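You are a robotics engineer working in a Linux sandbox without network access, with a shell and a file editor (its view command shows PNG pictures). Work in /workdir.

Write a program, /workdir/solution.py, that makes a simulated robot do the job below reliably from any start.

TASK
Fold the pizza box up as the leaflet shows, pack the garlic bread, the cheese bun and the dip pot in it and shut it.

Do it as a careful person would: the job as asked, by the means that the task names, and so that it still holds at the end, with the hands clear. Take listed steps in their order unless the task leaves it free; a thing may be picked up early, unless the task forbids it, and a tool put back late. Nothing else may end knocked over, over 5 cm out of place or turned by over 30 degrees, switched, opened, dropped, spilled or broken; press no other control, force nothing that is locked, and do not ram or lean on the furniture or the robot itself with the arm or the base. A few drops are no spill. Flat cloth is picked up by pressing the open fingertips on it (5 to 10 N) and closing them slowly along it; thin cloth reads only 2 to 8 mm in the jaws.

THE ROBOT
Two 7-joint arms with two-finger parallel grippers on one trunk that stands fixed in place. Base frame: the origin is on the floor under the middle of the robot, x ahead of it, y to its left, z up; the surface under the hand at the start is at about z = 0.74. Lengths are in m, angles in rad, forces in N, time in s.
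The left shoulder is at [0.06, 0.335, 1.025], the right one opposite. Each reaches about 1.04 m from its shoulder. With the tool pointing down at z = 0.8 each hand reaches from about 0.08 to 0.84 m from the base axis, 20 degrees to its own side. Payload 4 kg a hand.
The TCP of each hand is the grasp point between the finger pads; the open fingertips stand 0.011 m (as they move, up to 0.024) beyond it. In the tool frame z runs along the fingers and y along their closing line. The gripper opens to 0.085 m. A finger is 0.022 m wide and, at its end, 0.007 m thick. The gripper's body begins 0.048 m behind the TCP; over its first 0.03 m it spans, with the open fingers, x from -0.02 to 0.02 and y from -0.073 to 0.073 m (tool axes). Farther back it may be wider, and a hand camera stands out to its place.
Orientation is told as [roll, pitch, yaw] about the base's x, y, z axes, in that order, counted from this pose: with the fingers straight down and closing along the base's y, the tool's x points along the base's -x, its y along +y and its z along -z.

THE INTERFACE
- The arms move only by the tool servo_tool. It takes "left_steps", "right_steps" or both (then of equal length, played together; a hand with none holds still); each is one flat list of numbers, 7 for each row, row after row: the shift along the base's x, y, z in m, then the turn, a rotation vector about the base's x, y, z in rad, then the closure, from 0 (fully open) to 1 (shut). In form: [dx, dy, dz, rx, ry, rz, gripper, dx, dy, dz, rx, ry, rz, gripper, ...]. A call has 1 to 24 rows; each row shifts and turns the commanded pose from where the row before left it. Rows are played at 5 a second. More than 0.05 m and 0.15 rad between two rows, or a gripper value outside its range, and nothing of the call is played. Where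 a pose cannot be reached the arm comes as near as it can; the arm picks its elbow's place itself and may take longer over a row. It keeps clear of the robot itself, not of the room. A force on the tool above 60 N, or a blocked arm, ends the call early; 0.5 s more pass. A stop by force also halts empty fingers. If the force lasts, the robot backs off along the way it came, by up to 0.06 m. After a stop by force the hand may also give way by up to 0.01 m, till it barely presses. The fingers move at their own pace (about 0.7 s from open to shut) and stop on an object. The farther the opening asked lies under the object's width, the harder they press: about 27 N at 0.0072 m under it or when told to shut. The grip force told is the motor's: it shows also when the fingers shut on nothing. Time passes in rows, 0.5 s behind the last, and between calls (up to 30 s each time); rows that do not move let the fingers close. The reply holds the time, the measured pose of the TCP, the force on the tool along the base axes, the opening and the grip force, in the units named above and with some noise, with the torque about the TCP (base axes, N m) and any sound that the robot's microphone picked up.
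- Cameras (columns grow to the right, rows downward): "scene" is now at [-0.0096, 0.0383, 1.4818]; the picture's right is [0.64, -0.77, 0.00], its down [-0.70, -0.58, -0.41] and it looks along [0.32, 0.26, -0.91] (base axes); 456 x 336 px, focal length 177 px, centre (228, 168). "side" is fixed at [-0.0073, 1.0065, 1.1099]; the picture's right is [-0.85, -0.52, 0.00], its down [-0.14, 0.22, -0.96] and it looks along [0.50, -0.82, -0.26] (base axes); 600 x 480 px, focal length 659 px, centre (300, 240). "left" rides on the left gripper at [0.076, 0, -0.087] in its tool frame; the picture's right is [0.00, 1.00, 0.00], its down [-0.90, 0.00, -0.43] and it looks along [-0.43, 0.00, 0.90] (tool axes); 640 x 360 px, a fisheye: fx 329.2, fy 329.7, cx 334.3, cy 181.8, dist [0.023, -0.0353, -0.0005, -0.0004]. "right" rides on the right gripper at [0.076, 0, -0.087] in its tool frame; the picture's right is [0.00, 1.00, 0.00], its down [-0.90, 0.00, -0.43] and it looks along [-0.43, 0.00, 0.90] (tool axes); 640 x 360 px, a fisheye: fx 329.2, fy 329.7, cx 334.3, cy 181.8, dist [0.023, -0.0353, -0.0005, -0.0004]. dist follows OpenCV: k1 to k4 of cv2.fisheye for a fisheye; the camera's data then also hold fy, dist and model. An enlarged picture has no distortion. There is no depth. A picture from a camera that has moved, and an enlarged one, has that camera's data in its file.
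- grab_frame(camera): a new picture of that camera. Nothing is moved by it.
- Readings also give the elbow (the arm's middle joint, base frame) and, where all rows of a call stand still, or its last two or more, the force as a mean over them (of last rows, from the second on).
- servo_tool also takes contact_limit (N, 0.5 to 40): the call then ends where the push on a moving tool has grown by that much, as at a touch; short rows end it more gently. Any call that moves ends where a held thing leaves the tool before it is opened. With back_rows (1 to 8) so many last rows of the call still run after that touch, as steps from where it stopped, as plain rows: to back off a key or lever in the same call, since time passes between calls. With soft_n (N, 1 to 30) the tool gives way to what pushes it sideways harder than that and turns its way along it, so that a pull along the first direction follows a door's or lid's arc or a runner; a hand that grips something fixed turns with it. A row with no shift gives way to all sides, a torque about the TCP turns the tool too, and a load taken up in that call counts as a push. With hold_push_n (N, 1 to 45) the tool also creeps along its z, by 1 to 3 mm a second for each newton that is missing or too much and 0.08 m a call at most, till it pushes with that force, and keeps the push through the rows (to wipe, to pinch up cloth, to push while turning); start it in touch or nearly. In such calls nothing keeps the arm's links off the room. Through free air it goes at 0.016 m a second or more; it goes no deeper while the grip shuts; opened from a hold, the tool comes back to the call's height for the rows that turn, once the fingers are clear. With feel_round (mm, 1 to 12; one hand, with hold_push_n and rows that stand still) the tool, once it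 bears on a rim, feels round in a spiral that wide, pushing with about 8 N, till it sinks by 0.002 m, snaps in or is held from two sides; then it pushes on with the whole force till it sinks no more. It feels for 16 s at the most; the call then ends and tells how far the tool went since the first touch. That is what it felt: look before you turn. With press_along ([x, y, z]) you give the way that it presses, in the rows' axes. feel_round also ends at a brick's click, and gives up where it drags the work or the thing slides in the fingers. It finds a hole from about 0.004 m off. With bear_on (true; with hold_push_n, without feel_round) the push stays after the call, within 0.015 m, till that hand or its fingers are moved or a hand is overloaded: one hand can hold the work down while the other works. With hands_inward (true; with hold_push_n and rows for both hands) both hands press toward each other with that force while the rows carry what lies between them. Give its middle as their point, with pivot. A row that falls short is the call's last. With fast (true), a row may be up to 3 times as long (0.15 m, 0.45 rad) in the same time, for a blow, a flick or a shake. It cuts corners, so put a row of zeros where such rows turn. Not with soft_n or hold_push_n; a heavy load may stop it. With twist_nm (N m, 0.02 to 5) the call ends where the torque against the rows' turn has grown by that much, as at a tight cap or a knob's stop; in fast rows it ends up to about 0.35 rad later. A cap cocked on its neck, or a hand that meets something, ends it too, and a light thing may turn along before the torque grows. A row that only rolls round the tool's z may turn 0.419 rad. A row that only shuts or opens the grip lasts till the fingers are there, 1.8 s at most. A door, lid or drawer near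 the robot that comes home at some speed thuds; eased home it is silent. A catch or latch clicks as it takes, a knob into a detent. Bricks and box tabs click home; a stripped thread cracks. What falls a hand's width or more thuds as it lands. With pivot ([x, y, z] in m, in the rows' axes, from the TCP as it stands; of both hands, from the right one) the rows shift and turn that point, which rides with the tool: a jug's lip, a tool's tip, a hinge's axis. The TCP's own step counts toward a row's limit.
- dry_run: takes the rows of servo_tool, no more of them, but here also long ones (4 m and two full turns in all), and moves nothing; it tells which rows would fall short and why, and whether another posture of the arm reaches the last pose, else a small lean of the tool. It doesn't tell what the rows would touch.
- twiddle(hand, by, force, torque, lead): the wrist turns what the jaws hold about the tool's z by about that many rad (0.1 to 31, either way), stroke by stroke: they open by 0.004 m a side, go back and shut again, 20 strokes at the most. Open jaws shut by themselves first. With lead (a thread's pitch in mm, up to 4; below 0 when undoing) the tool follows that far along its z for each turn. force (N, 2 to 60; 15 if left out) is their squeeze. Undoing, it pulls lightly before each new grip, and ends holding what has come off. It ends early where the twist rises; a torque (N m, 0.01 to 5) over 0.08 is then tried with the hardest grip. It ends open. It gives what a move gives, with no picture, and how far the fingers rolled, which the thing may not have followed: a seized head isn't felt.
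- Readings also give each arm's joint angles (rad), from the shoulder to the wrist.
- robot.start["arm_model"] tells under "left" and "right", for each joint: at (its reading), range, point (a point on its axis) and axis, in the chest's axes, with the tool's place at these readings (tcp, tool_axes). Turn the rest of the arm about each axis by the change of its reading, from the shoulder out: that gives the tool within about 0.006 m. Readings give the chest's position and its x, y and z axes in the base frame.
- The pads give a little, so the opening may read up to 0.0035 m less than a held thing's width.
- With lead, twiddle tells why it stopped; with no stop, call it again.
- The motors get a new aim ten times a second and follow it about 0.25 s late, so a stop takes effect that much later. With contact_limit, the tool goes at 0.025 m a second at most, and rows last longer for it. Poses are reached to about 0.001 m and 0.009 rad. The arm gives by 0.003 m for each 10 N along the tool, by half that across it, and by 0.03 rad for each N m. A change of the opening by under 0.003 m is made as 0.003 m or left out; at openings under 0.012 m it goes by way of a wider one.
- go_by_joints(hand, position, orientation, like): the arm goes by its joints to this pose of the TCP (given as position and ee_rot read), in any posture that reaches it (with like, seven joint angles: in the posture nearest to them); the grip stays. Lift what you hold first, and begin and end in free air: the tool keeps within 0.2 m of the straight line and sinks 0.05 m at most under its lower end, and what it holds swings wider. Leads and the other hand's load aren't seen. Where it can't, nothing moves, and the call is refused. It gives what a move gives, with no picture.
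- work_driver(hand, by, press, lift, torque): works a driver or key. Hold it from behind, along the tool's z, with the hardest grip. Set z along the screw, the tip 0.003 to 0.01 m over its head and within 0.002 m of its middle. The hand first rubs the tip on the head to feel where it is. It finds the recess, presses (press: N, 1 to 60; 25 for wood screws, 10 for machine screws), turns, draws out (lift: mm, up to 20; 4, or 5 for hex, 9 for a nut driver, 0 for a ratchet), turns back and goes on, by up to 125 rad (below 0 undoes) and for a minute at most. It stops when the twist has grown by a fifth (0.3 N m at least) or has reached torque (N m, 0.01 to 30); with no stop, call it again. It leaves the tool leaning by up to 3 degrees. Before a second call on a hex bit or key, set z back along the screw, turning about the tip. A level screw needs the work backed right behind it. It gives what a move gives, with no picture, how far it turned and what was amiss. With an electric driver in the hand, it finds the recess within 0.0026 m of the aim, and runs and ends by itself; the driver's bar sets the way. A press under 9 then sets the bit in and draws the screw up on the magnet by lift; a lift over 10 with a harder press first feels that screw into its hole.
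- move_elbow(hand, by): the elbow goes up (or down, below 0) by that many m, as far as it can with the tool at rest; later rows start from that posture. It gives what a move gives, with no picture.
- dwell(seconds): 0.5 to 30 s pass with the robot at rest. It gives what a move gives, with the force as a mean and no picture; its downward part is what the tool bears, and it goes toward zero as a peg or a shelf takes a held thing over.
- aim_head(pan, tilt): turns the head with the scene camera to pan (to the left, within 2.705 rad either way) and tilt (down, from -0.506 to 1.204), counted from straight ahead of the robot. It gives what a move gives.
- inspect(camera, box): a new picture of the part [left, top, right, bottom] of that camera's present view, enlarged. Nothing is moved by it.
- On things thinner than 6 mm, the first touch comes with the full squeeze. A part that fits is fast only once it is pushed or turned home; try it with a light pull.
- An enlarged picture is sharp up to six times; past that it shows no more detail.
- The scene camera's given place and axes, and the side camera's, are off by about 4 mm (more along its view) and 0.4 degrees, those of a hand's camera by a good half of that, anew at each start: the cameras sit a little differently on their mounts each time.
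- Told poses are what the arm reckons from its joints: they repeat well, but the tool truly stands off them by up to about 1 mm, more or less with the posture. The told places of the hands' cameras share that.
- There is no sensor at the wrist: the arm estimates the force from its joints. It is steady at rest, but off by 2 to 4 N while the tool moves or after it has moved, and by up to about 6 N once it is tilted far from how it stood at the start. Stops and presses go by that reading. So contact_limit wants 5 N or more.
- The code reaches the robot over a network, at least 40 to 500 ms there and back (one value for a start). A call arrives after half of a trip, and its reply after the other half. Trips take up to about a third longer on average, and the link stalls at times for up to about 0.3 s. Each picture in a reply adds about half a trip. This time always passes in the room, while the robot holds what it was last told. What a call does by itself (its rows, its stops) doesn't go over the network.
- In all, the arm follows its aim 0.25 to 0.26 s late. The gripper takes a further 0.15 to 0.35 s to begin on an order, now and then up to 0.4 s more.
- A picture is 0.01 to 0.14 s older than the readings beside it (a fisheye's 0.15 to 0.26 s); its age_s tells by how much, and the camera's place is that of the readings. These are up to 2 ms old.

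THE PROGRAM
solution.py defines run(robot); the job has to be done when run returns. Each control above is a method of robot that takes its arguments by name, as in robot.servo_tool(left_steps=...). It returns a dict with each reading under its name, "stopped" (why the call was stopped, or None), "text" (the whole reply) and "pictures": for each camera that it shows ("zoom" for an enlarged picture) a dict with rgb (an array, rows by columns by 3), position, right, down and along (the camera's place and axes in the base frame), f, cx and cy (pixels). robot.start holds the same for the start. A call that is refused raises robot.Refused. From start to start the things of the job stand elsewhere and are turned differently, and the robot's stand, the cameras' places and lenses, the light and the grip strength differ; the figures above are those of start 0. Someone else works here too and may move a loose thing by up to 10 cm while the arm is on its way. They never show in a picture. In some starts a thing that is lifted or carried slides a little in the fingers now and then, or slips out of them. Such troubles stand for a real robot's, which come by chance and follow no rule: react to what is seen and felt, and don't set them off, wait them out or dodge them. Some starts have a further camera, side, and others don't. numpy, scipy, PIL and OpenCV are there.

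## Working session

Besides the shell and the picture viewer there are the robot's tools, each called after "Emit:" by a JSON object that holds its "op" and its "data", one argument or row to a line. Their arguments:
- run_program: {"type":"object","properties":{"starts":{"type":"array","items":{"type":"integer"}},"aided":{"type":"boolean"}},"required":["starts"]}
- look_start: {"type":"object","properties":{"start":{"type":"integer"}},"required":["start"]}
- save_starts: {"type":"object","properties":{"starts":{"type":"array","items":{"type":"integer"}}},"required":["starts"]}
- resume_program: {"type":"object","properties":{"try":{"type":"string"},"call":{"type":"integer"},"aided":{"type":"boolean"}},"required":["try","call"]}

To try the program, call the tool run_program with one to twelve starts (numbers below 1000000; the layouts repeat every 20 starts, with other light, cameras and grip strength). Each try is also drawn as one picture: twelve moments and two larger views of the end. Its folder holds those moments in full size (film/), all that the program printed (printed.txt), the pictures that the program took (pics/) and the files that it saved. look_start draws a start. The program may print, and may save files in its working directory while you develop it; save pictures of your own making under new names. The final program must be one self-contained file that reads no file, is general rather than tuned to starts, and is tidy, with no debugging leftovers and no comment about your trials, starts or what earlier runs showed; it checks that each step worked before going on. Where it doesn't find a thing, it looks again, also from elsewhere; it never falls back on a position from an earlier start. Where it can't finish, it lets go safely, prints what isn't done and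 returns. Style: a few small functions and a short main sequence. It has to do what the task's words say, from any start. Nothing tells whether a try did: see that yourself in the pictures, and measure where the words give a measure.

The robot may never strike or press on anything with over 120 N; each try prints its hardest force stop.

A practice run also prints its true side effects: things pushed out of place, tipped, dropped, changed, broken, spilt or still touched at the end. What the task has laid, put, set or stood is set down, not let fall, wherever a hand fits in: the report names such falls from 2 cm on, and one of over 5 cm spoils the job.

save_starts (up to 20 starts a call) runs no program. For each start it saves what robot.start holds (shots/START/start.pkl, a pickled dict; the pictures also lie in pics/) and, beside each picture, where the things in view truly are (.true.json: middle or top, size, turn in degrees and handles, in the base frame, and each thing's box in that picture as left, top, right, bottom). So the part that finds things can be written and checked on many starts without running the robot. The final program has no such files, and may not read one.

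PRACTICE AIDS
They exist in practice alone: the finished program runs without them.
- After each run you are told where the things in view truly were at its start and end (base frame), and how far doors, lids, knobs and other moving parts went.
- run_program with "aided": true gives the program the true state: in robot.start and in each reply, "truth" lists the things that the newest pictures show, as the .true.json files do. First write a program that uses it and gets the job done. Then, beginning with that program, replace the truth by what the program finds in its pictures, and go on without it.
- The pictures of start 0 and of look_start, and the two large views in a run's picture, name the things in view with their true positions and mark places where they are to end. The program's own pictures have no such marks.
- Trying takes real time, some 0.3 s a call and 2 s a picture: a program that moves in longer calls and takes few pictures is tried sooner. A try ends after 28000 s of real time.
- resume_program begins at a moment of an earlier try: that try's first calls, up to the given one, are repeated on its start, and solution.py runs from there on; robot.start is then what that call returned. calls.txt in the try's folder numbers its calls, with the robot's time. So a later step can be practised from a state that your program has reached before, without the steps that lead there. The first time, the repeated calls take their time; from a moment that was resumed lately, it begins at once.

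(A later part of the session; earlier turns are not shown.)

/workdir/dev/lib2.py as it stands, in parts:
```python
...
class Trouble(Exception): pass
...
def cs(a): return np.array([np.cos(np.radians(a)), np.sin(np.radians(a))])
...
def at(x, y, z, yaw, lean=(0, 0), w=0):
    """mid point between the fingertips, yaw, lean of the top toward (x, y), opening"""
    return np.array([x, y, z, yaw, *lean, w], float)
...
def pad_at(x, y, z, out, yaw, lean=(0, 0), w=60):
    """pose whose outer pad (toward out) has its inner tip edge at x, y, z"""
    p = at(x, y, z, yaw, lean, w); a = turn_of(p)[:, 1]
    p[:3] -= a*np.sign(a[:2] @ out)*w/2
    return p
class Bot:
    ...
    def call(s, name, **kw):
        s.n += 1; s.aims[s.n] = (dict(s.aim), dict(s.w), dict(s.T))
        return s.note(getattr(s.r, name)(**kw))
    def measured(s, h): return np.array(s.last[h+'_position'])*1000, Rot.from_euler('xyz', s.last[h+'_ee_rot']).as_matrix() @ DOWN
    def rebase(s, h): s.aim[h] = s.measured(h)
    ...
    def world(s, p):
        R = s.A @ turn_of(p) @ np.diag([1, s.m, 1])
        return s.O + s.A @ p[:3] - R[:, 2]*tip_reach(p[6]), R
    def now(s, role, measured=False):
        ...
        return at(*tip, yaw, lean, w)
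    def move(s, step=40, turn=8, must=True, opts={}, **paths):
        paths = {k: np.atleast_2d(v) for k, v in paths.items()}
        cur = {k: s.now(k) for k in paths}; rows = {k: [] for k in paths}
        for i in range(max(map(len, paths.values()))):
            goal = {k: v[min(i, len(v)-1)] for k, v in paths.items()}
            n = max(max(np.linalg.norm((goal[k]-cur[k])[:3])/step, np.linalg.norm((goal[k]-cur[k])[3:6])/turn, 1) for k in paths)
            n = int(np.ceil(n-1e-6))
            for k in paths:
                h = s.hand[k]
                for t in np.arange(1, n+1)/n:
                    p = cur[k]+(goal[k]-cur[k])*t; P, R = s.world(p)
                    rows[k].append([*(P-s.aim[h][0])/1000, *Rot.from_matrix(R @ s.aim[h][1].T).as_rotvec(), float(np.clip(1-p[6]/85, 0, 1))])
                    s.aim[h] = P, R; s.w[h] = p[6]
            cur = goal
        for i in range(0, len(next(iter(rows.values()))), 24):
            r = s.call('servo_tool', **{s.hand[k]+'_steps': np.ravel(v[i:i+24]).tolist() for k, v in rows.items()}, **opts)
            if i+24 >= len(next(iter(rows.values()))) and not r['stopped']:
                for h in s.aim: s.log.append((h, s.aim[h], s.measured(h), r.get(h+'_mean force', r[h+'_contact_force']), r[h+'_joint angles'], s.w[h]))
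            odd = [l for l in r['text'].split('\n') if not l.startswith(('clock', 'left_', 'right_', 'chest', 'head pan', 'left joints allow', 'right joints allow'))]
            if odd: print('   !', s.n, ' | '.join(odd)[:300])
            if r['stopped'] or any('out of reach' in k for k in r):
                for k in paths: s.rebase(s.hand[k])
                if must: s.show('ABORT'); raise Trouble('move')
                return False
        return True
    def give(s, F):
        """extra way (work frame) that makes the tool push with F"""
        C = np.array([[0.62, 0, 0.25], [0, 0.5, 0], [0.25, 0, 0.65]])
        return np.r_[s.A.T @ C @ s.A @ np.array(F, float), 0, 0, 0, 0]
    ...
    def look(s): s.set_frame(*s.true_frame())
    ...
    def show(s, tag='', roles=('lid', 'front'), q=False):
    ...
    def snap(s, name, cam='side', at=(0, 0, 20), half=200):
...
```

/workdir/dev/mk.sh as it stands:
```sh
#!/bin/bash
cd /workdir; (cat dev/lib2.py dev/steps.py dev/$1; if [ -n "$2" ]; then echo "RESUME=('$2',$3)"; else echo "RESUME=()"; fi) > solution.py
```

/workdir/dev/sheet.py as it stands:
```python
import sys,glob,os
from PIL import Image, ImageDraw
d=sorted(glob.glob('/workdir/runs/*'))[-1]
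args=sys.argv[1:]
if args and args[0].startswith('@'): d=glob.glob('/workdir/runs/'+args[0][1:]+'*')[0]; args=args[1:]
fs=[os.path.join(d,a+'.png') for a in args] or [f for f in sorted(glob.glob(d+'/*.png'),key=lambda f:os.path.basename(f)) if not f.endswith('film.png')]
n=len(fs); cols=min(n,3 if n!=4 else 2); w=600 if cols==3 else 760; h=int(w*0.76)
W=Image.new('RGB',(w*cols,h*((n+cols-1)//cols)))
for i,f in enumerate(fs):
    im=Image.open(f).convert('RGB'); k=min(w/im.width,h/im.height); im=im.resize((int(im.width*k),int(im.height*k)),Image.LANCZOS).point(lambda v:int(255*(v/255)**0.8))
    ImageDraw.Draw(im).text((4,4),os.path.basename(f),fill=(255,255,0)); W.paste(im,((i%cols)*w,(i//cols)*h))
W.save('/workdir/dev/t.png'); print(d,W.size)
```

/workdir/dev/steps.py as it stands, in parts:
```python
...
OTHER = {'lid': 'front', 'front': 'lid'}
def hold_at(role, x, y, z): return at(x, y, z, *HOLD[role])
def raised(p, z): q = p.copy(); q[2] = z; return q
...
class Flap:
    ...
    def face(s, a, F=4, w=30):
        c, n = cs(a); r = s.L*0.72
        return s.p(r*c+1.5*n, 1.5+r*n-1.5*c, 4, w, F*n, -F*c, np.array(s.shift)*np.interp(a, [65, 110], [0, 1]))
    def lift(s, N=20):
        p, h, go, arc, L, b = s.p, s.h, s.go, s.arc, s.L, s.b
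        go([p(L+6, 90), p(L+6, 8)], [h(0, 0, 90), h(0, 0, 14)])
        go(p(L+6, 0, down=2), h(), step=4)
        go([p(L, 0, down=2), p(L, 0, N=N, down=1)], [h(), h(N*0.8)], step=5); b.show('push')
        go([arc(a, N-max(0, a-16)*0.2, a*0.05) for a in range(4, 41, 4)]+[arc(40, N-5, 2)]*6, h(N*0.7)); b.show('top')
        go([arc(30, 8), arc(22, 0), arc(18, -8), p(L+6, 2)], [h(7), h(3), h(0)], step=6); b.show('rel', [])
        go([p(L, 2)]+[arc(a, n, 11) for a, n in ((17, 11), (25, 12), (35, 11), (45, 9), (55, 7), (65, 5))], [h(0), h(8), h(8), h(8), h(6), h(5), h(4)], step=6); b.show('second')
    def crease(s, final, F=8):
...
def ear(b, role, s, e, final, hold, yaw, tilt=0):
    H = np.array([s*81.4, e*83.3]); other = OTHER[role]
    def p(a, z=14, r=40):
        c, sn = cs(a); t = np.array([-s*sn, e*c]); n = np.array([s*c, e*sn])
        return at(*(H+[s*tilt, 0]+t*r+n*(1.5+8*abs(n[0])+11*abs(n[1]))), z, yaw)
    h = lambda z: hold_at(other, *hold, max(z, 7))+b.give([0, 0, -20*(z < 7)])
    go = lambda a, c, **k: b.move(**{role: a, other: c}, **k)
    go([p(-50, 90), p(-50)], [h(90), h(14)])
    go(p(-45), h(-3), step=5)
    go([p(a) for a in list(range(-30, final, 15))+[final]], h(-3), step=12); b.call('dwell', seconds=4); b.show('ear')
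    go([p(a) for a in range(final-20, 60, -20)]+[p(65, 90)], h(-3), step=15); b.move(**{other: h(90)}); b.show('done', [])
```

View /workdir/start0/pics/000_scene.png

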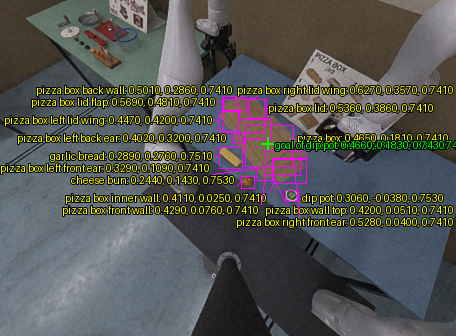

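```bash
cd /workdir && cat >> dev/steps.py <<'EOF'
def over(b, role, hinge, out, yaw, L, final, hold, shift=(0, 0), r=None, start=45, F=10, half=7, dwell=5, lean=0):
    """closed fingers bend a raised flap over"""
    r = r or L*0.75; out = np.array(out, float); other = OTHER[role]
    def p(a, F=0):
        c, n = cs(a); d = (L if a < 90 else r)*c+1.5*n+half
        return at(*(np.array(hinge)+shift+out*d), 1.5+r*n-1.5*c, yaw, out*lean)+b.give([*(-out*F*n), F*c])
    h = lambda z: hold_at(other, *hold, max(z, 7))+b.give([0, 0, -20*(z < 7)])
    go = lambda a, c, **k: b.move(**{role: a, other: c}, **k)
    go([raised(p(start), 90), p(start)], [h(90), h(14)])
    go(p(start), h(-3), step=5)
    go([p(a, 3) for a in range(start+15, final, 15)]+[p(final, F)], h(-3), step=8); b.call('dwell', seconds=dwell); b.show('over')
    go([p(a) for a in range(final-15, 60, -15)]+[raised(p(60), 90)], h(-3), step=15); b.move(**{other: h(90)}); b.show('done', [])
def side(b, s, final=152, F=15):
    b.move(front=at(s*100, -150, 120, -90), lid=hold_at('lid', -s*50, 100, 120))
    f = Flap(b, 'front', (s*81.4, 0), (s, 0), -90, 48, (-s*44, 0), (0, -35)); f.lift()
    f.go([f.face(a) for a in (75, 90, 105, 120)], f.h(3, 25), step=8)
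    f.go([f.face(a, 0) for a in (105, 90, 70, 50)]+[raised(f.face(50, 0), 90)], f.h(0, 20), step=15)
    b.move(lid=[f.h(0, 0), f.h(0, 0, 90)]); b.show('half', []); b.look()
    over(b, 'front', (s*81.4, 0), (s, 0), -90, 48, final, (-s*30, 60), (0, -45), F=F); b.look()
EOF
sed -i 's/go(\[p(-50, 90), p(-50)\]/go([p(-62, 90), p(-62)]/; s/go(p(-45), h(-3), step=5)/go(p(-55), h(-3), step=5)/; s/list(range(-30, final, 15))/list(range(-45, final, 15))/' dev/steps.py
cat > dev/e9.py <<'EOF'
def main(b):
    for s in (-1, 1): side(b, s)
    b.move(front=at(0, -200, 120, -90), lid=hold_at('lid', 0, 100, 120))
    b.snap('a', 'side', (0, -40, 20), 160)
    for s in (1, -1):
        ear(b, 'front', s, -1, 155, (-s*20, 60), -90, 0); b.look()
    b.move(front=at(0, -200, 120, 0), lid=hold_at('lid', 0, 100, 120))
    b.snap('b', 'side', (0, -40, 20), 160)
EOF
dev/mk.sh e9.py 020_start8 6
```

```text
(no output)
```

Emit:
{"op": "resume_program", "data": {
  "try": "020_start8",
  "call": 6,
  "aided": true
}}

```text
start 8: the program ran to its end; ended at 129 s after 50 calls; force stops 0; side effects: none; picture: runs/031_start8/film.png
truly, at the start (base frame, m): pizza box middle [0.463, 0.09, 0.741], turned -174.0 degrees; garlic bread middle [0.236, 0.094, 0.751], turned -81.0 degrees; pizza box inside top [0.463, 0.089, 0.743], turned -174.0 degrees; cheese bun middle [0.253, -0.045, 0.753], turned 25.0 degrees; dip pot middle [0.229, -0.185, 0.753], turned 29.0 degrees; pizza box left front ear middle [0.555, 0.214, 0.741], turned to -0.0 degrees (shut 90.0, open 0.0); pizza box front wall middle [0.451, 0.2, 0.741], turned to -0.0 degrees (shut 90.0, open 0.0); pizza box wall top middle [0.448, 0.228, 0.741], turned to -0.0 degrees (shut 90.0, open 0.0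); pizza box inner wall middle [0.445, 0.254, 0.741], turned to 0.0 degrees (shut 90.0, open 0.0); pizza box left side middle [0.568, 0.102, 0.741], turned to 0.0 degrees (shut 90.0, open 0.0); pizza box lid flap middle [0.498, -0.225, 0.741], turned to 0.0 degrees (shut 90.0, open 0.0); pizza box right front ear middle [0.346, 0.19, 0.741], turned to -0.0 degrees (shut 90.0, open 0.0); pizza box lid middle [0.487, -0.125, 0.741], turned to 0.0 degrees (shut 90.0, open 0.0); pizza box right side middle [0.358, 0.079, 0.741], turned to 0.0 degrees (shut 90.0, open 0.0); pizza box left lid wing middle [0.582, -0.117, 0.741], turned to 0.0 degrees (shut 90.0, open 0.0); pizza box right lid wing middle [0.392, -0.138, 0.741], turned to 0.0 degrees (shut 90.0, open 0.0)
truly, at the end (base frame, m): pizza box middle [0.465, 0.104, 0.742], turned -178.0 degrees; garlic bread middle [0.236, 0.094, 0.751], turned -81.0 degrees; pizza box inside top [0.465, 0.102, 0.743], turned -178.0 degrees; cheese bun middle [0.253, -0.045, 0.753], turned 25.0 degrees; dip pot middle [0.229, -0.185, 0.753], turned 29.0 degrees; pizza box back wall middle [0.469, -0.007, 0.741], turned to -0.0 degrees (shut 90.0, open 0.0); pizza box inner wall middle [0.459, 0.269, 0.742], turned to -0.0 degrees (shut 90.0, open 0.0); pizza box right back ear middle [0.375, -0.008, 0.764], turned to -19.5 degrees (shut 90.0, open 0.0); pizza box left back ear middle [0.566, 0.0, 0.764], turned to -29.3 degrees (shut 90.0, open 0.0); pizza box wall top middle [0.46, 0.242, 0.742], turned to -0.0 degrees (shut 90.0, open 0.0); pizza box front wall middle [0.461, 0.214, 0.742], turned to 0.0 degrees (shut 90.0, open 0.0); pizza box right front ear middle [0.406, 0.185, 0.77], turned to 90.4 degrees (shut 90.0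, open 0.0); pizza box left front ear middle [0.518, 0.189, 0.769], turned to 89.0 degrees (shut 90.0, open 0.0); pizza box lid middle [0.473, -0.113, 0.741], turned to -0.0 degrees (shut 90.0, open 0.0); pizza box left side middle [0.55, 0.107, 0.766], turned to 83.2 degrees (shut 90.0, open 0.0); pizza box right side middle [0.38, 0.101, 0.765], turned to 81.3 degrees (shut 90.0, open 0.0)
truly, parts that move: pizza box left front ear turns from 90 (shut) to 0 (open) degrees: -0 at the start, -62.9 to 153.7 on the way, 89 at the end; pizza box front wall turns from 90 (shut) to 0 (open) degrees: -0 at the start, -0 to -0 on the way, 0 at the end; pizza box wall top turns from 90 (shut) to 0 (open) degrees: -0 at the start, -0 to -0 on the way, -0 at the end; pizza box inner wall turns from 90 (shut) to 0 (open) degrees: 0 at the start, 0 to 0 on the way, -0 at the end; pizza box left side turns from 90 (shut) to 0 (open) degrees: 0 at the start, 0 to 156.2 on the way, 83.2 at the end; pizza box lid flap turns from 90 (shut) to 0 (open) degrees: 0 at the start, 0 to 0 on the way, 0 at the end; pizza box right front ear turns from 90 (shut) to 0 (open) degrees: -0 at the start, -43.7 to 156.2 on the way, 90.4 at the end; pizza box lid turns from 90 (shut) to 0 (open) degrees: 0 at the start, 0 to 0 on the way, -0 at the end
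#11 push L[42.8 -0.2  6.8] F[ 9  8 33] o0 F[-89.3  -0.2   5.3] F[-15   3  -2] o78 box[ 0.3 -0.8] 0.0d t0 ns=3
#12 top L[42.9 -0.4  6.8] F[ 8  7 33] o0 F[-77.6  -0.5  34.9] F[-9  1  1] o78 box[ 0.8 -0.8] -0.2d t0 ns=42
#13 rel box[ 0.8 -0.8] -0.2d t0 ns=19
#14 second L[42.9 -0.6  6.8] F[ 2  7 31] o0 F[-81.   -0.7  33.9] F[-3  1 -3] o40 box[ 0.8 -0.8] -0.2d t0 ns=66
#17 half box[ 1.6 -1.7] -1.3d t0 ns=56
#21 over L[28.8 59.9  6.7] F[-1  4 21] o0 F[-55.5 -45.2  18.2] F[-5 -1 14] o0 box[ 0.4 -0.4] -0.0d t0 nbe=-44 nfe=-44 ns=151
#23 done box[-0.7 -0.1] -0.1d t0 nbe=-20 nfe=-20 ns=87
#27 push L[-45.6   0.5   6.7] F[-10  12  34] o0 F[90.2 -0.3  2.5] F[18  3  0] o78 box[ 0.  -0.9] -0.1d t0 nbe=-20 nfe=-20 ns=87
#28 top L[-45.6   0.3   6.7] F[-9 11 35] o0 F[78.2 -1.  33. ] F[13 -1  2] o78 box[ 0.  -1.7] 0.1d t0 fs=40 nbe=-20 nfe=-20 ns=87
#29 rel box[ 0.  -1.9] -0.1d t0 fs=18 nbe=-20 nfe=-20 ns=87
#30 second L[-45.6  -0.1   6.7] F[-4 11 36] o0 F[79.3  0.3 32.5] F[ 4  1 -2] o41 box[ 0.  -1.9] -0.1d t0 fs=67 nbe=-20 nfe=-20 ns=87
#33 half box[-0.5 -2.9] 0.8d t0 fs=58 nbe=-20 nfe=-20 ns=87
#37 over L[-31.4  59.7   6.9] F[-2  5 25] o0 F[ 54.2 -44.9  15.2] F[ 9 -2 11] o0 box[-0.3 -0.4] 0.1d t0 fbe=-63 ffe=-63 fs=156 nbe=-20 nfe=-20 ns=87
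#39 done box[-1.4  0.2] 0.1d t0 fbe=-29 ffe=-29 fs=89 nbe=-20 nfe=-20 ns=87
#46 ear L[-21.1  58.7   6.9] F[-2  6 23] o0 F[ 51.2 -52.5  14.2] F[0 0 0] o0 box[ 0.6 -1.4] 0.1d t0 fbe=-29 ffe=154 fs=83 nbe=-20 nfe=-20 ns=87
#48 done box[-0.8 -1.1] 0.1d t0 fbe=-29 ffe=89 fs=83 nbe=-20 nfe=-20 ns=87
#52 ear L[19.  59.   6.8] F[-2  4 24] o0 F[-53.3 -52.4  14.2] F[1 1 0] o0 box[ 0.4 -0.4] -0.1d t0 fbe=-29 ffe=89 fs=83 nbe=-20 nfe=156 ns=82
#54 done box[-0.5 -0.2] -0.2d t0 fbe=-29 ffe=89 fs=83 nbe=-20 nfe=90 ns=81
```

```bash
cd /workdir && tail -4 runs/031_start8/calls.txt | cut -c1-150 && python3 dev/sheet.py
```

```text
53 125.0 s servo_tool
54 126.2 s servo_tool
55 129.2 s servo_tool
56 129.3 s inspect
/workdir/runs/031_start8 (1520, 577)
```

View /workdir/dev/t.png

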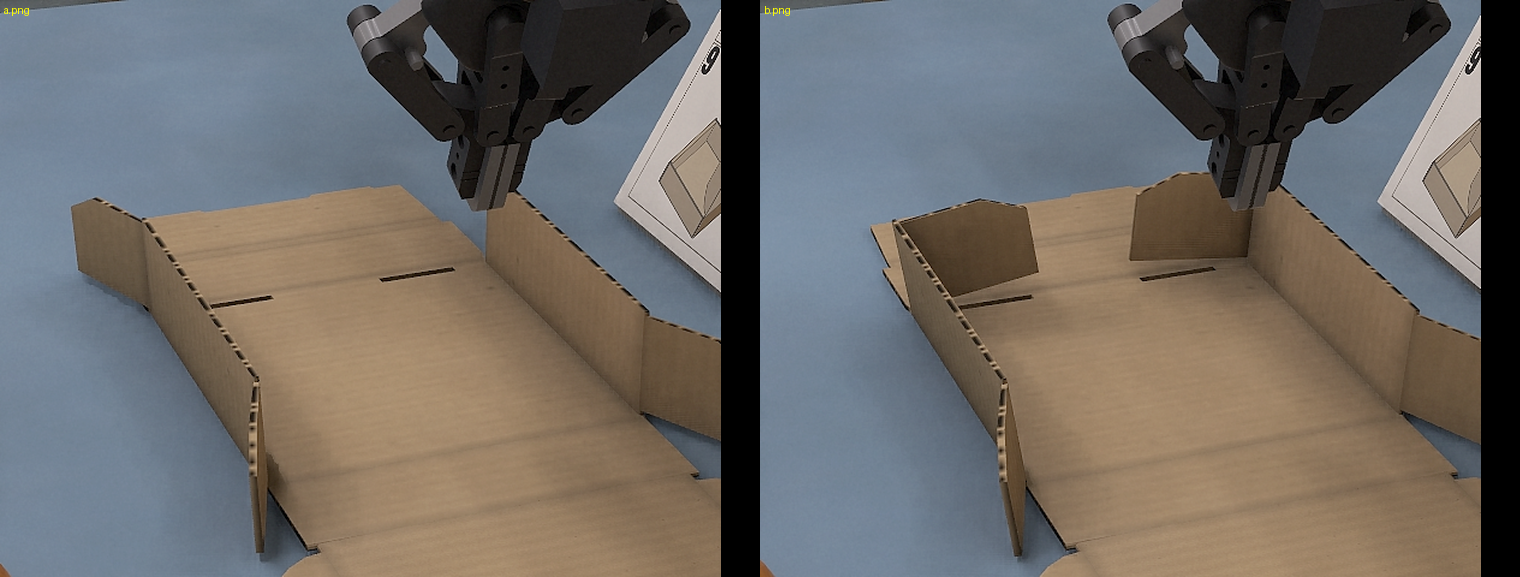

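```bash
cd /workdir && cat > dev/e10.py <<'EOF'
def main(b):
    b.watch = ('fs', 'ns', 'ffe', 'nfe', 'fw', 'wt', 'iw')
    for s in (-1, 1):
        b.move(front=at(s*100, -150, 120, -90), lid=hold_at('lid', -s*20, 60, 120))
        over(b, 'front', (s*81.4, 0), (s, 0), -90, 48, 96, (-s*20, 60), (0, -55), start=70, F=1, dwell=1); b.look()
    b.move(front=at(0, -200, 120, 0), lid=hold_at('lid', 0, 60, 120))
    f = Flap(b, 'front', (0, -86.6), (0, -1), 0, 100.4, (0, 40))
    p, h, go, arc, L = f.p, f.h, f.go, f.arc, f.L
    N = 10
    go([p(L+10, 90), p(L+10, 8)], [h(0, 0, 90), h(0, 0, 14)])
    go(p(L+8, 0, down=2), h(), step=4)
    go([p(L, 0, down=2), p(L, 0, N=N, down=1)], [h(), h(N*0.8)], step=5); b.show('push')
    for r in (range(2, 11, 2), range(12, 25, 2)):
        go([arc(a, N-max(0, a-10)*0.1, a*0.05) for a in r], h(N*0.7)); b.show('top')
    b.snap('a', 'side', (0, -100, 30), 130)
    b.call('dwell', seconds=2)
    go([arc(18, 4), arc(12, 0), arc(10, -8), p(L+8, 2)], [h(7), h(3), h(0)], step=6); b.show('rel', [])
    Q = lambda a, r, l, N=0: p(r*cs(a)[0], 1.5+r*cs(a)[1], l, 76, N)
    go(Q(1, 104, 25), h(0))
    for a, r, l in ((3, 94, 25), (15, 90, 28), (30, 88, 30), (45, 86, 25), (60, 84, 20), (75, 82, 15), (90, 82, 10), (100, 82, 5)):
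        go(Q(a, r, l), h(3), step=6); b.show(f'a{a}', ['front'])
    b.snap('b', 'side', (0, -100, 30), 130)
EOF
dev/mk.sh e10.py 031_start8 54
```

```text
(no output)
```

Emit:
{"op": "resume_program", "data": {
  "try": "031_start8",
  "call": 54,
  "aided": true
}}

```text
start 8: the program ran to its end; ended at 178 s after 35 calls; force stops 0; side effects: bread box is still touched; picture: runs/032_start8/film.png
truly, at the start (base frame, m): pizza box middle [0.463, 0.09, 0.741], turned -174.0 degrees; garlic bread middle [0.236, 0.094, 0.751], turned -81.0 degrees; pizza box inside top [0.463, 0.089, 0.743], turned -174.0 degrees; cheese bun middle [0.253, -0.045, 0.753], turned 25.0 degrees; dip pot middle [0.229, -0.185, 0.753], turned 29.0 degrees; pizza box left front ear middle [0.555, 0.214, 0.741], turned to -0.0 degrees (shut 90.0, open 0.0); pizza box front wall middle [0.451, 0.2, 0.741], turned to -0.0 degrees (shut 90.0, open 0.0); pizza box wall top middle [0.448, 0.228, 0.741], turned to -0.0 degrees (shut 90.0, open 0.0); pizza box inner wall middle [0.445, 0.254, 0.741], turned to 0.0 degrees (shut 90.0, open 0.0); pizza box left side middle [0.568, 0.102, 0.741], turned to 0.0 degrees (shut 90.0, open 0.0); pizza box lid flap middle [0.498, -0.225, 0.741], turned to 0.0 degrees (shut 90.0, open 0.0); pizza box right front ear middle [0.346, 0.19, 0.741], turned to -0.0 degrees (shut 90.0, open 0.0); pizza box lid middle [0.487, -0.125, 0.741], turned to 0.0 degrees (shut 90.0, open 0.0); pizza box right side middle [0.358, 0.079, 0.741], turned to 0.0 degrees (shut 90.0, open 0.0); pizza box left lid wing middle [0.582, -0.117, 0.741], turned to 0.0 degrees (shut 90.0, open 0.0); pizza box right lid wing middle [0.392, -0.138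, 0.741], turned to 0.0 degrees (shut 90.0, open 0.0)
truly, at the end (base frame, m): pizza box middle [0.464, 0.108, 0.741], turned -177.0 degrees; garlic bread middle [0.236, 0.094, 0.751], turned -81.0 degrees; pizza box inside top [0.464, 0.107, 0.743], turned -177.0 degrees; cheese bun middle [0.253, -0.045, 0.753], turned 25.0 degrees; dip pot middle [0.229, -0.185, 0.753], turned 29.0 degrees; pizza box back wall middle [0.469, -0.002, 0.742], turned to 0.1 degrees (shut 90.0, open 0.0); pizza box right side middle [0.381, 0.104, 0.766], turned to 87.1 degrees (shut 90.0, open 0.0); pizza box left side middle [0.545, 0.112, 0.766], turned to 89.5 degrees (shut 90.0, open 0.0); pizza box right front ear middle [0.406, 0.189, 0.767], turned to 90.4 degrees (shut 90.0, open 0.0); pizza box left front ear middle [0.512, 0.194, 0.766], turned to 89.0 degrees (shut 90.0, open 0.0); pizza box right back ear middle [0.377, -0.005, 0.765], turned to -19.5 degrees (shut 90.0, open 0.0); pizza box left back ear middle [0.563, 0.006, 0.765], turned to -29.3 degrees (shut 90.0, open 0.0); pizza box front wall middle [0.458, 0.219, 0.742], turned to -0.0 degrees (shut 90.0, open 0.0); pizza box wall top middle [0.457, 0.246, 0.742], turned to 0.3 degrees (shut 90.0, open 0.0); pizza box inner wall middle [0.456, 0.273, 0.742], turned to 0.5 degrees (shut 90.0, open 0.0); pizza box lid middle [0.474, -0.108, 0.742], turned to -0.1 degrees (shut 90.0, open 0.0)
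truly, parts that move: pizza box left front ear turns from 90 (shut) to 0 (open) degrees: -0 at the start, -62.9 to 153.7 on the way, 89 at the end; pizza box front wall turns from 90 (shut) to 0 (open) degrees: -0 at the start, -0 to 13.1 on the way, -0 at the end; pizza box wall top turns from 90 (shut) to 0 (open) degrees: -0 at the start, -0 to 11.6 on the way, 0.3 at the end; pizza box inner wall turns from 90 (shut) to 0 (open) degrees: 0 at the start, 0 to 10.5 on the way, 0.5 at the end; pizza box left side turns from 90 (shut) to 0 (open) degrees: 0 at the start, 0 to 156.2 on the way, 89.5 at the end; pizza box lid flap turns from 90 (shut) to 0 (open) degrees: 0 at the start, 0 to 0 on the way, 0 at the end; pizza box right front ear turns from 90 (shut) to 0 (open) degrees: -0 at the start, -43.7 to 156.2 on the way, 90.4 at the end; pizza box lid turns from 90 (shut) to 0 (open) degrees: 0 at the start, -0.2 to 0 on the way, -0.1 at the end
#60 over L[20.1 59.   6.9] F[ 0  5 21] o0 F[-90.2 -56.5  38.1] F[-6 -3  2] o0 box[ 2.6 -1.3] -1.2d t0 ffe=89 fs=83 nfe=90 ns=92
#62 done box[ 1.5 -1. ] -1.0d t0 ffe=89 fs=83 nfe=90 ns=87
#67 over L[-21.5  58.2   6.9] F[-1  5 24] o0 F[ 89.2 -57.8  39.4] F[ 8 -3 -1] o0 box[-3.1 -2. ] 1.6d t0 ffe=89 fs=92 nfe=90 ns=87
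#69 done box[-4. -1.] 1.7d t0 ffe=89 fs=90 nfe=90 ns=87
#73 push L[-1.4 39.5  6.8] F[-4 15 38] o0 F[  -2.5 -149.1    3.3] F[ 1 -9  0] o77 box[ 0. -1.] 0.0d t0 ffe=89 fs=90 nfe=90 ns=87
#74 top L[-1.3 39.4  6.8] F[-4 15 38] o0 F[  -2.6 -147.5   20. ] F[ 1 -7 -1] o77 box[ 0.3 -1. ] -0.0d t0 ffe=89 fs=90 fw=4 iw=5 nfe=90 ns=87 wt=5
#75 top L[-1.5 39.2  6.7] F[-4 14 38] o0 F[  -2.7 -139.4   42.9] F[ 2 -6 -1] o77 box[ 0.3 -1. ] -0.0d t0 ffe=89 fs=90 fw=13 iw=10 nfe=90 ns=87 wt=11
#79 rel box[ 0.5 -1.8] 0.0d t0 ffe=89 fs=90 iw=1 nfe=90 ns=87 wt=0
#81 a3 F[  -1.8 -146.    23.5] F[ 0 -1  2] o76 box[ 0.5 -2. ] -0.1d t0 ffe=89 fs=90 iw=0 nfe=90 ns=87
#82 a15 F[  -2.2 -140.2   43.5] F[-1 -1  1] o76 box[ 0.7 -2. ] 0.1d t0 ffe=89 fs=90 iw=0 nfe=90 ns=87
#83 a30 F[  -2.4 -129.9   65.3] F[-1 -1  0] o76 box[ 0.7 -2. ] 0.1d t0 ffe=89 fs=90 iw=0 nfe=90 ns=87
#84 a45 F[  -1.6 -112.3   80. ] F[-1  0 -2] o76 box[ 0.6 -2.2] 0.2d t0 ffe=89 fs=90 iw=0 nfe=90 ns=87
#85 a60 F[ -1.6 -93.3  88.2] F[ 0 -1 -1] o76 box[ 0.6 -2.8] 0.2d t0 ffe=89 fs=90 iw=0 nfe=90 ns=87
#86 a75 F[ -1.6 -71.4  91.3] F[ 1 -1 -1] o76 box[ 0.6 -2.8] 0.2d t0 ffe=89 fs=90 iw=0 nfe=90 ns=87
#87 a90 F[ -1.9 -51.5  91.1] F[ 0 -2 -1] o76 box[ 0.8 -2.8] 0.3d t0 ffe=89 fs=90 iw=0 nfe=90 ns=87
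#88 a100 F[  1.  -44.2  91.5] F[ -2 -21  12] o75 box[ 0.8 -2.8] 0.3d t0 ffe=89 fs=90 iw=0 nfe=90 ns=87
```

```bash
cd /workdir && python3 - <<'EOF'
s=open('dev/steps.py').read()
s=s.replace("    def lift(s, N=20):\n","    def lift(s, N=20, second=True):\n").replace("        go([p(L, 2)]+[arc(a, n, 11)","        if second: go([p(L, 2)]+[arc(a, n, 11)")
open('dev/steps.py','w').write(s)
EOF
cat > dev/e10.py <<'EOF'
def main(b):
    b.watch = ('fs', 'ns', 'ffe', 'nfe', 'fw', 'wt', 'iw')
    b.move(front=at(0, -200, 120, 0), lid=hold_at('lid', 0, 60, 120))
    Flap(b, 'front', (0, -135.5), (0, -1), 0, 51.5, (0, 40)).lift(16, False)
    f = Flap(b, 'front', (0, -86.6), (0, -1), 0, 100.4, (0, 40))
    p, h, go, arc, L = f.p, f.h, f.go, f.arc, f.L
    Q = lambda a, r, l, N=0: p(r*cs(a)[0], 1.5+r*cs(a)[1], l, 76, N)
    go(Q(1, 104, 25), h(0))
    for a, r, l in ((1, 94, 25), (15, 88, 28), (30, 86, 30), (45, 84, 25), (60, 82, 20), (75, 80, 15), (90, 80, 10), (100, 80, 5)):
        go(Q(a, r, l), h(3), step=6); b.show(f'a{a}', ['front'])
    b.snap('b', 'side', (0, -100, 30), 130)
EOF
dev/mk.sh e10.py 032_start8 69
```

```text
(no output)
```

Emit:
{"op": "resume_program", "data": {
  "try": "032_start8",
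  "call": 69,
  "aided": true
}}

```text
start 8: the program ran to its end; ended at 177 s after 18 calls; force stops 0; side effects: bread box is still touched; bread box inner is still touched; picture: runs/033_start8/film.png
truly, at the start (base frame, m): pizza box middle [0.463, 0.09, 0.741], turned -174.0 degrees; garlic bread middle [0.236, 0.094, 0.751], turned -81.0 degrees; pizza box inside top [0.463, 0.089, 0.743], turned -174.0 degrees; cheese bun middle [0.253, -0.045, 0.753], turned 25.0 degrees; dip pot middle [0.229, -0.185, 0.753], turned 29.0 degrees; pizza box left front ear middle [0.555, 0.214, 0.741], turned to -0.0 degrees (shut 90.0, open 0.0); pizza box front wall middle [0.451, 0.2, 0.741], turned to -0.0 degrees (shut 90.0, open 0.0); pizza box wall top middle [0.448, 0.228, 0.741], turned to -0.0 degrees (shut 90.0, open 0.0); pizza box inner wall middle [0.445, 0.254, 0.741], turned to 0.0 degrees (shut 90.0, open 0.0); pizza box left side middle [0.568, 0.102, 0.741], turned to 0.0 degrees (shut 90.0, open 0.0); pizza box lid flap middle [0.498, -0.225, 0.741], turned to 0.0 degrees (shut 90.0, open 0.0); pizza box right front ear middle [0.346, 0.19, 0.741], turned to -0.0 degrees (shut 90.0, open 0.0); pizza box lid middle [0.487, -0.125, 0.741], turned to 0.0 degrees (shut 90.0, open 0.0); pizza box right side middle [0.358, 0.079, 0.741], turned to 0.0 degrees (shut 90.0, open 0.0); pizza box left lid wing middle [0.582, -0.117, 0.741], turned to 0.0 degrees (shut 90.0, open 0.0); pizza box right lid wing middle [0.392, -0.138, 0.741], turned to 0.0 degrees (shut 90.0, open 0.0)
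truly, at the end (base frame, m): pizza box middle [0.463, 0.108, 0.741], turned -177.0 degrees; garlic bread middle [0.236, 0.094, 0.751], turned -81.0 degrees; pizza box inside top [0.463, 0.106, 0.743], turned -177.0 degrees; cheese bun middle [0.253, -0.045, 0.753], turned 25.0 degrees; dip pot middle [0.229, -0.185, 0.753], turned 29.0 degrees; pizza box inner wall middle [0.46, 0.189, 0.819], turned to 7.2 degrees (shut 90.0, open 0.0); pizza box back wall middle [0.469, -0.003, 0.742], turned to 0.1 degrees (shut 90.0, open 0.0); pizza box wall top middle [0.459, 0.197, 0.793], turned to 15.3 degrees (shut 90.0, open 0.0); pizza box front wall middle [0.459, 0.196, 0.766], turned to 86.0 degrees (shut 90.0, open 0.0); pizza box right side middle [0.381, 0.104, 0.766], turned to 87.1 degrees (shut 90.0, open 0.0); pizza box left side middle [0.545, 0.111, 0.766], turned to 89.5 degrees (shut 90.0, open 0.0); pizza box right front ear middle [0.406, 0.188, 0.767], turned to 90.4 degrees (shut 90.0, open 0.0); pizza box left front ear middle [0.512, 0.193, 0.766], turned to 89.3 degrees (shut 90.0, open 0.0); pizza box right back ear middle [0.377, -0.005, 0.765], turned to -19.5 degrees (shut 90.0, open 0.0); pizza box left back ear middle [0.563, 0.005, 0.765], turned to -29.3 degrees (shut 90.0, open 0.0); pizza box lid middle [0.474, -0.108, 0.742], turned to -0.1 degrees (shut 90.0, open 0.0)
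truly, parts that move: pizza box left front ear turns from 90 (shut) to 0 (open) degrees: -0 at the start, -0 to 89.3 on the way, 89.3 at the end; pizza box front wall turns from 90 (shut) to 0 (open) degrees: -0 at the start, -0 to 86 on the way, 86 at the end; pizza box wall top turns from 90 (shut) to 0 (open) degrees: -0 at the start, -0 to 24.6 on the way, 15.3 at the end; pizza box inner wall turns from 90 (shut) to 0 (open) degrees: 0 at the start, 0 to 15.7 on the way, 7.2 at the end; pizza box left side turns from 90 (shut) to 0 (open) degrees: 0 at the start, 0 to 92 on the way, 89.5 at the end; pizza box lid flap turns from 90 (shut) to 0 (open) degrees: 0 at the start, 0 to 0 on the way, 0 at the end; pizza box right front ear turns from 90 (shut) to 0 (open) degrees: -0 at the start, -0 to 90.4 on the way, 90.4 at the end; pizza box lid turns from 90 (shut) to 0 (open) degrees: 0 at the start, -0.2 to 0 on the way, -0.1 at the end
#74 push L[-0.6 39.6  6.6] F[-3 18 39] o0 F[  -2.5 -148.8    3. ] F[  1 -11  -1] o78 box[ 0.1 -1. ] 0.1d t0 ffe=89 fs=90 nfe=90 ns=87
#75 top L[-0.3 39.6  6.6] F[-2 18 39] o0 F[  -2.4 -137.2   35.1] F[  1 -11   3] o78 box[ 0.3 -1. ] 0.1d t0 ffe=89 fs=90 iw=16 nfe=90 ns=87 wt=25
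#76 rel box[ 0.3 -1. ] 0.1d t0 ffe=89 fs=90 fw=1 iw=3 nfe=90 ns=87 wt=9
#78 a1 F[  -2.9 -148.5   19.4] F[-2 -3  0] o77 box[ 0.5 -1.2] 0.1d t0 ffe=89 fs=90 fw=1 iw=3 nfe=90 ns=87 wt=9
#79 a15 F[  -2.3 -139.7   42.7] F[-1 -5  1] o77 box[ 0.5 -1.4] 0.1d t0 ffe=89 fs=90 fw=8 iw=9 nfe=90 ns=87 wt=18
#80 a30 F[  -2.6 -128.4   64.1] F[ 0 -2  0] o76 box[ 0.5 -1.8] 0.1d t0 ffe=89 fs=90 fw=19 iw=12 nfe=90 ns=87 wt=21
#81 a45 F[  -3.  -111.7   77.7] F[-1 -4 -1] o76 box[ 0.6 -1.7] 0.3d t0 ffe=89 fs=90 fw=34 iw=11 nfe=90 ns=87 wt=20
#82 a60 F[ -3.1 -91.5  86.8] F[-1 -2  0] o76 box[ 0.7 -1.9] 0.2d t0 ffe=89 fs=90 fw=50 iw=10 nfe=90 ns=87 wt=19
#83 a75 F[ -2.7 -70.7  89.7] F[ 0 -2  0] o76 box[ 0.7 -1.9] 0.2d t0 ffe=89 fs=90 fw=67 iw=9 nfe=90 ns=87 wt=17
#84 a90 F[ -3.3 -51.3  89.1] F[ 1 -5  1] o76 box[ 0.7 -1.9] 0.2d t0 ffe=89 fs=90 fw=81 iw=8 nfe=90 ns=87 wt=16
#85 a100 F[ -1.6 -44.9  88.6] F[ -3 -22  11] o75 box[ 0.7 -1.9] 0.2d t0 ffe=89 fs=90 fw=86 iw=7 nfe=90 ns=87 wt=15
```

```bash
cd /workdir && cat > dev/e11.py <<'EOF'
def main(b):
    b.watch = ('fs', 'ns', 'ffe', 'nfe', 'fw', 'wt', 'iw')
    f = Flap(b, 'front', (0, -86.6), (0, -1), 0, 100.4, (0, 40))
    p, h, go, arc, L = f.p, f.h, f.go, f.arc, f.L
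    Q = lambda a, r, l, w: p(r*cs(a)[0], 1.5+r*cs(a)[1], l, w)
    go([Q(75, 80, 20, 45), Q(90, 80, 20, 30), Q(103, 80, 20, 30)], h(3), step=6); b.call('dwell', seconds=3); b.show('up', ['front'])
    b.move(front=[Q(80, 80, 20, 30), Q(60, 85, 20, 30), Q(45, 100, 20, 30), Q(45, 150, 20, 30)], step=10); b.show('rel', ['front'])
    I = lambda y, z, l=15, w=45: pad_at(0, y, z, (0, 1), 0, (0, -l), w)
    h = lambda z, F: hold_at('lid', 0, 62, z)+b.give([0, 0, -F])
    b.move(lid=[hold_at('lid', 0, 40, 15), h(15, 0)], front=[I(-180, 110, 25), I(-170, 60, 25)], step=15); b.move(lid=h(7, 22), step=5)
    for y, z, l in ((-140, 66, 25), (-115, 78, 25), (-92, 84, 28), (-75, 84, 30), (-62, 76, 35), (-54, 65, 38)):
        b.move(front=I(y, z, l), step=8); b.show(f'{y},{z}', ['front'])
    for a in (95, 85, 75, 60, 45, 30, 15, 0):
        c, s = cs(a); y = -80.5+30*s+1.5*c; z = 50-30*c+1.5*s
        l = a*0.42
        b.move(front=[I(y, z, l, (y+89)/cs(l)[0])+b.give([0, 0, -8*s])]*3, step=5, turn=3); b.show(f'a{a}', ['front'])
        if a in (85, 45): b.snap(f'a{a}', 'side', (0, -80, 30), 110)
    b.move(front=[at(0, -83.3, 20, 0, w=5)]*4); b.show('pinch', ['front'])
    b.snap('b', 'side', (0, -80, 30), 110)
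    b.move(front=[at(0, -83.3, 20, 0, w=30)]*4); b.show('open', ['front'])
    b.move(front=at(0, -83.3, 100, 0, w=30), step=15); b.move(lid=h(100, 0), step=15); b.show('up', ['front'])
    b.snap('c', 'side', (0, -80, 30), 110)
EOF
dev/mk.sh e11.py 033_start8 82
```

```text
(no output)
```

Emit:
{"op": "resume_program", "data": {
  "try": "033_start8",
  "call": 82,
  "aided": true
}}

```text
start 8: the program ran to its end; ended at 202 s after 18 calls; force stops 0; side effects: bread box is still touched; bread box front is still touched; bread box inner is still touched; picture: runs/034_start8/film.png
truly, at the start (base frame, m): pizza box middle [0.463, 0.09, 0.741], turned -174.0 degrees; garlic bread middle [0.236, 0.094, 0.751], turned -81.0 degrees; pizza box inside top [0.463, 0.089, 0.743], turned -174.0 degrees; cheese bun middle [0.253, -0.045, 0.753], turned 25.0 degrees; dip pot middle [0.229, -0.185, 0.753], turned 29.0 degrees; pizza box left front ear middle [0.555, 0.214, 0.741], turned to -0.0 degrees (shut 90.0, open 0.0); pizza box front wall middle [0.451, 0.2, 0.741], turned to -0.0 degrees (shut 90.0, open 0.0); pizza box wall top middle [0.448, 0.228, 0.741], turned to -0.0 degrees (shut 90.0, open 0.0); pizza box inner wall middle [0.445, 0.254, 0.741], turned to 0.0 degrees (shut 90.0, open 0.0); pizza box left side middle [0.568, 0.102, 0.741], turned to 0.0 degrees (shut 90.0, open 0.0); pizza box lid flap middle [0.498, -0.225, 0.741], turned to 0.0 degrees (shut 90.0, open 0.0); pizza box right front ear middle [0.346, 0.19, 0.741], turned to -0.0 degrees (shut 90.0, open 0.0); pizza box lid middle [0.487, -0.125, 0.741], turned to 0.0 degrees (shut 90.0, open 0.0); pizza box right side middle [0.358, 0.079, 0.741], turned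 to 0.0 degrees (shut 90.0, open 0.0); pizza box left lid wing middle [0.582, -0.117, 0.741], turned to 0.0 degrees (shut 90.0, open 0.0); pizza box right lid wing middle [0.392, -0.138, 0.741], turned to 0.0 degrees (shut 90.0, open 0.0)
truly, at the end (base frame, m): pizza box middle [0.463, 0.11, 0.741], turned -177.0 degrees; garlic bread middle [0.236, 0.094, 0.751], turned -81.0 degrees; pizza box inside top [0.463, 0.108, 0.743], turned -177.0 degrees; cheese bun middle [0.253, -0.045, 0.753], turned 25.0 degrees; dip pot middle [0.229, -0.185, 0.753], turned 29.0 degrees; pizza box wall top middle [0.459, 0.192, 0.789], turned to 97.7 degrees (shut 90.0, open 0.0); pizza box inner wall middle [0.46, 0.168, 0.778], turned to 17.1 degrees (shut 90.0, open 0.0); pizza box front wall middle [0.459, 0.196, 0.766], turned to 90.5 degrees (shut 90.0, open 0.0); pizza box back wall middle [0.469, -0.001, 0.742], turned to 0.0 degrees (shut 90.0, open 0.0); pizza box right front ear middle [0.407, 0.19, 0.766], turned to 90.0 degrees (shut 90.0, open 0.0); pizza box left front ear middle [0.511, 0.195, 0.766], turned to 90.0 degrees (shut 90.0, open 0.0); pizza box right back ear middle [0.378, -0.003, 0.765], turned to -19.5 degrees (shut 90.0, open 0.0); pizza box left back ear middle [0.563, 0.008, 0.765], turned to -29.2 degrees (shut 90.0, open 0.0); pizza box right side middle [0.382, 0.106, 0.766], turned to 90.0 degrees (shut 90.0, open 0.0); pizza box left side middle [0.544, 0.114, 0.766], turned to 90.0 degrees (shut 90.0, open 0.0); pizza box lid middle [0.474, -0.106, 0.742], turned to -0.0 degrees (shut 90.0, open 0.0)
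truly, parts that move: pizza box left front ear turns from 90 (shut) to 0 (open) degrees: -0 at the start, -0 to 90.1 on the way, 90 at the end; pizza box front wall turns from 90 (shut) to 0 (open) degrees: -0 at the start, -0 to 90.6 on the way, 90.5 at the end; pizza box wall top turns from 90 (shut) to 0 (open) degrees: -0 at the start, -0 to 97.7 on the way, 97.7 at the end; pizza box inner wall turns from 90 (shut) to 0 (open) degrees: 0 at the start, 0 to 17.1 on the way, 17.1 at the end; pizza box left side turns from 90 (shut) to 0 (open) degrees: 0 at the start, 0 to 90 on the way, 90 at the end; pizza box lid flap turns from 90 (shut) to 0 (open) degrees: 0 at the start, 0 to 0 on the way, 0 at the end; pizza box right front ear turns from 90 (shut) to 0 (open) degrees: -0 at the start, -0 to 90.6 on the way, 90 at the end; pizza box lid turns from 90 (shut) to 0 (open) degrees: 0 at the start, -0.2 to 0 on the way, -0 at the end
#85 up F[ -2.7 -55.2  84.5] F[ 1 -4 -1] o30 box[ 0.1 -0.8] 0.2d t0 ffe=90 fs=90 fw=91 iw=10 nfe=90 ns=87 wt=21
#86 rel F[  -1.6 -177.9  112.6] F[0 0 0] o30 box[ 0.2 -1.2] 0.2d t0 ffe=89 fs=90 fw=49 iw=4 nfe=90 ns=87 wt=10
#89 -140,66 F[  -2.6 -160.6   57.3] F[ 1 -1 -2] o45 box[ 0.  -1.4] 0.1d t0 ffe=89 fs=90 fw=56 iw=4 nfe=90 ns=87 wt=10
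#90 -115,78 F[  -2.2 -135.9   68.9] F[ 0 -1 -2] o45 box[ 0.  -1.8] 0.1d t0 ffe=89 fs=90 fw=72 iw=4 nfe=90 ns=87 wt=10
#91 -92,84 F[  -1.8 -112.7   73.7] F[2 0 0] o44 box[ 0.2 -1.8] 0.2d t0 ffe=89 fs=90 fw=85 iw=4 nfe=90 ns=87 wt=12
#92 -75,84 F[ -2.  -95.   73.6] F[ 1 -2 -1] o45 box[ 0.2 -1.8] 0.2d t0 ffe=90 fs=90 fw=90 iw=8 nfe=90 ns=87 wt=17
#93 -62,76 F[ -1.9 -81.5  64.7] F[-2 -1  2] o45 box[ 0.2 -1.8] 0.2d t0 ffe=90 fs=90 fw=91 iw=14 nfe=90 ns=87 wt=30
#94 -54,65 F[ -1.7 -72.3  52.9] F[-2 -2  4] o45 box[ 0.2 -1.8] 0.2d t0 ffe=90 fs=90 fw=91 iw=14 nfe=91 ns=87 wt=51
#95 a95 F[ -2.  -69.9  35.4] F[1 0 6] o50 box[ 0.2 -1.8] 0.2d t0 ffe=90 fs=90 fw=90 iw=14 nfe=90 ns=89 wt=76
#96 a85 F[ -3.  -70.2  32.3] F[1 1 5] o47 box[ 0.2 -2. ] 0.3d t0 ffe=90 fs=90 fw=90 iw=14 nfe=90 ns=89 wt=85
#99 a75 F[ -3.6 -70.6  28.8] F[0 1 3] o44 box[ 0.2 -2.2] 0.2d t0 ffe=90 fs=90 fw=90 iw=13 nfe=90 ns=90 wt=94
   ! 100 stopped in row 5 (left hand): the held thing left the tool; the commanded pose is now the measured one
#100 ABORT L[-0.7 61.2  7.3] F[ 0  5 26] o0 F[ -4.2 -71.2  26.9] F[ 1 -1  5] o40 box[-0.2 -2.2] 0.1d t0 ffe=90 fs=90 fw=90 iw=17 nfe=90 ns=90 wt=98
TROUBLE move
```

```bash
cd /workdir && python3 - <<'EOF'
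s=open('dev/lib2.py').read()
a=s.index("    def move(s, step=40"); b=s.index("    def give(s, F):")
new='''    def move(s, step=40, turn=8, must=True, opts={}, holding=False, **paths):
        import re
        paths = {k: np.atleast_2d(v) for k, v in paths.items()}
        cur = {k: s.now(k) for k in paths}; todo = []
        for i in range(max(map(len, paths.values()))):
            goal = {k: v[min(i, len(v)-1)] for k, v in paths.items()}
            n = max(max(np.linalg.norm((goal[k]-cur[k])[:3])/step, np.linalg.norm((goal[k]-cur[k])[3:6])/turn, 1) for k in paths)
            n = int(np.ceil(n-1e-6))
            todo += [{k: cur[k]+(goal[k]-cur[k])*t for k in paths} for t in np.arange(1, n+1)/n]
            cur = goal
        while todo:
            rows = {s.hand[k]+'_steps': [] for k in paths}
            for poses in todo[:24]:
                for k, p in poses.items():
                    h = s.hand[k]; P, R = s.world(p)
                    rows[h+'_steps'] += [*map(float, (P-s.aim[h][0])/1000), *map(float, Rot.from_matrix(R @ s.aim[h][1].T).as_rotvec()), float(np.clip(1-p[6]/85, 0, 1))]
                    s.aim[h] = P, R; s.w[h] = p[6]
            r = s.call('servo_tool', **rows, **opts)
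            odd = [l for l in r['text'].split('\\n') if not l.startswith(('clock', 'left_', 'right_', 'chest', 'head pan', 'left joints allow', 'right joints allow'))]
            if odd: print('   !', s.n, ' | '.join(odd)[:300])
            if r['stopped'] or any('out of reach' in k for k in r):
                for k in paths: s.rebase(s.hand[k])
                if 'held thing' in r['text'] and not holding:
                    todo = todo[int(re.search(r'in row (\\d+)', r['text'])[1])-1:]; continue
                if must: s.show('ABORT'); raise Trouble('move')
                return False
            todo = todo[24:]
        for h in s.aim: s.log.append((h, s.aim[h], s.measured(h), r.get(h+'_mean force', r[h+'_contact_force']), r[h+'_joint angles'], s.w[h]))
        return True
'''
open('dev/lib2.py','w').write(s[:a]+new+s[b:])
EOF
cat > dev/e12.py <<'EOF'
def main(b):
    b.watch = ('fs', 'ns', 'ffe', 'nfe', 'fw', 'wt', 'iw')
    I = lambda y, z, l=15, w=45: pad_at(0, y, z, (0, 1), 0, (0, -l), w)
    h = lambda z, F: hold_at('lid', 0, 62, z)+b.give([0, 0, -F])
    for a in (60, 45, 30, 15, 0):
        c, s = cs(a); y = -80.5+30*s+1.5*c; z = 50-30*c+1.5*s
        l = a*0.42
        b.move(front=[I(y, z, l, (y+89)/cs(l)[0])+b.give([0, 0, -8*s])]*3, step=5, turn=3); b.show(f'a{a}', ['front'])
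        if a in (15, 45): b.snap(f'a{a}', 'side', (0, -80, 30), 110)
    b.move(front=[at(0, -83.3, 20, 0, w=5)]*4); b.show('pinch', ['front'])
    b.snap('b', 'side', (0, -80, 30), 110)
    b.move(front=[at(0, -83.3, 20, 0, w=30)]*4); b.show('open', ['front'])
    b.move(front=at(0, -83.3, 100, 0, w=30), step=15); b.move(lid=h(100, 0), step=15); b.show('up', ['front'])
    b.snap('c', 'side', (0, -80, 30), 110)
EOF
dev/mk.sh e12.py 034_start8 99
```

```text
(no output)
```

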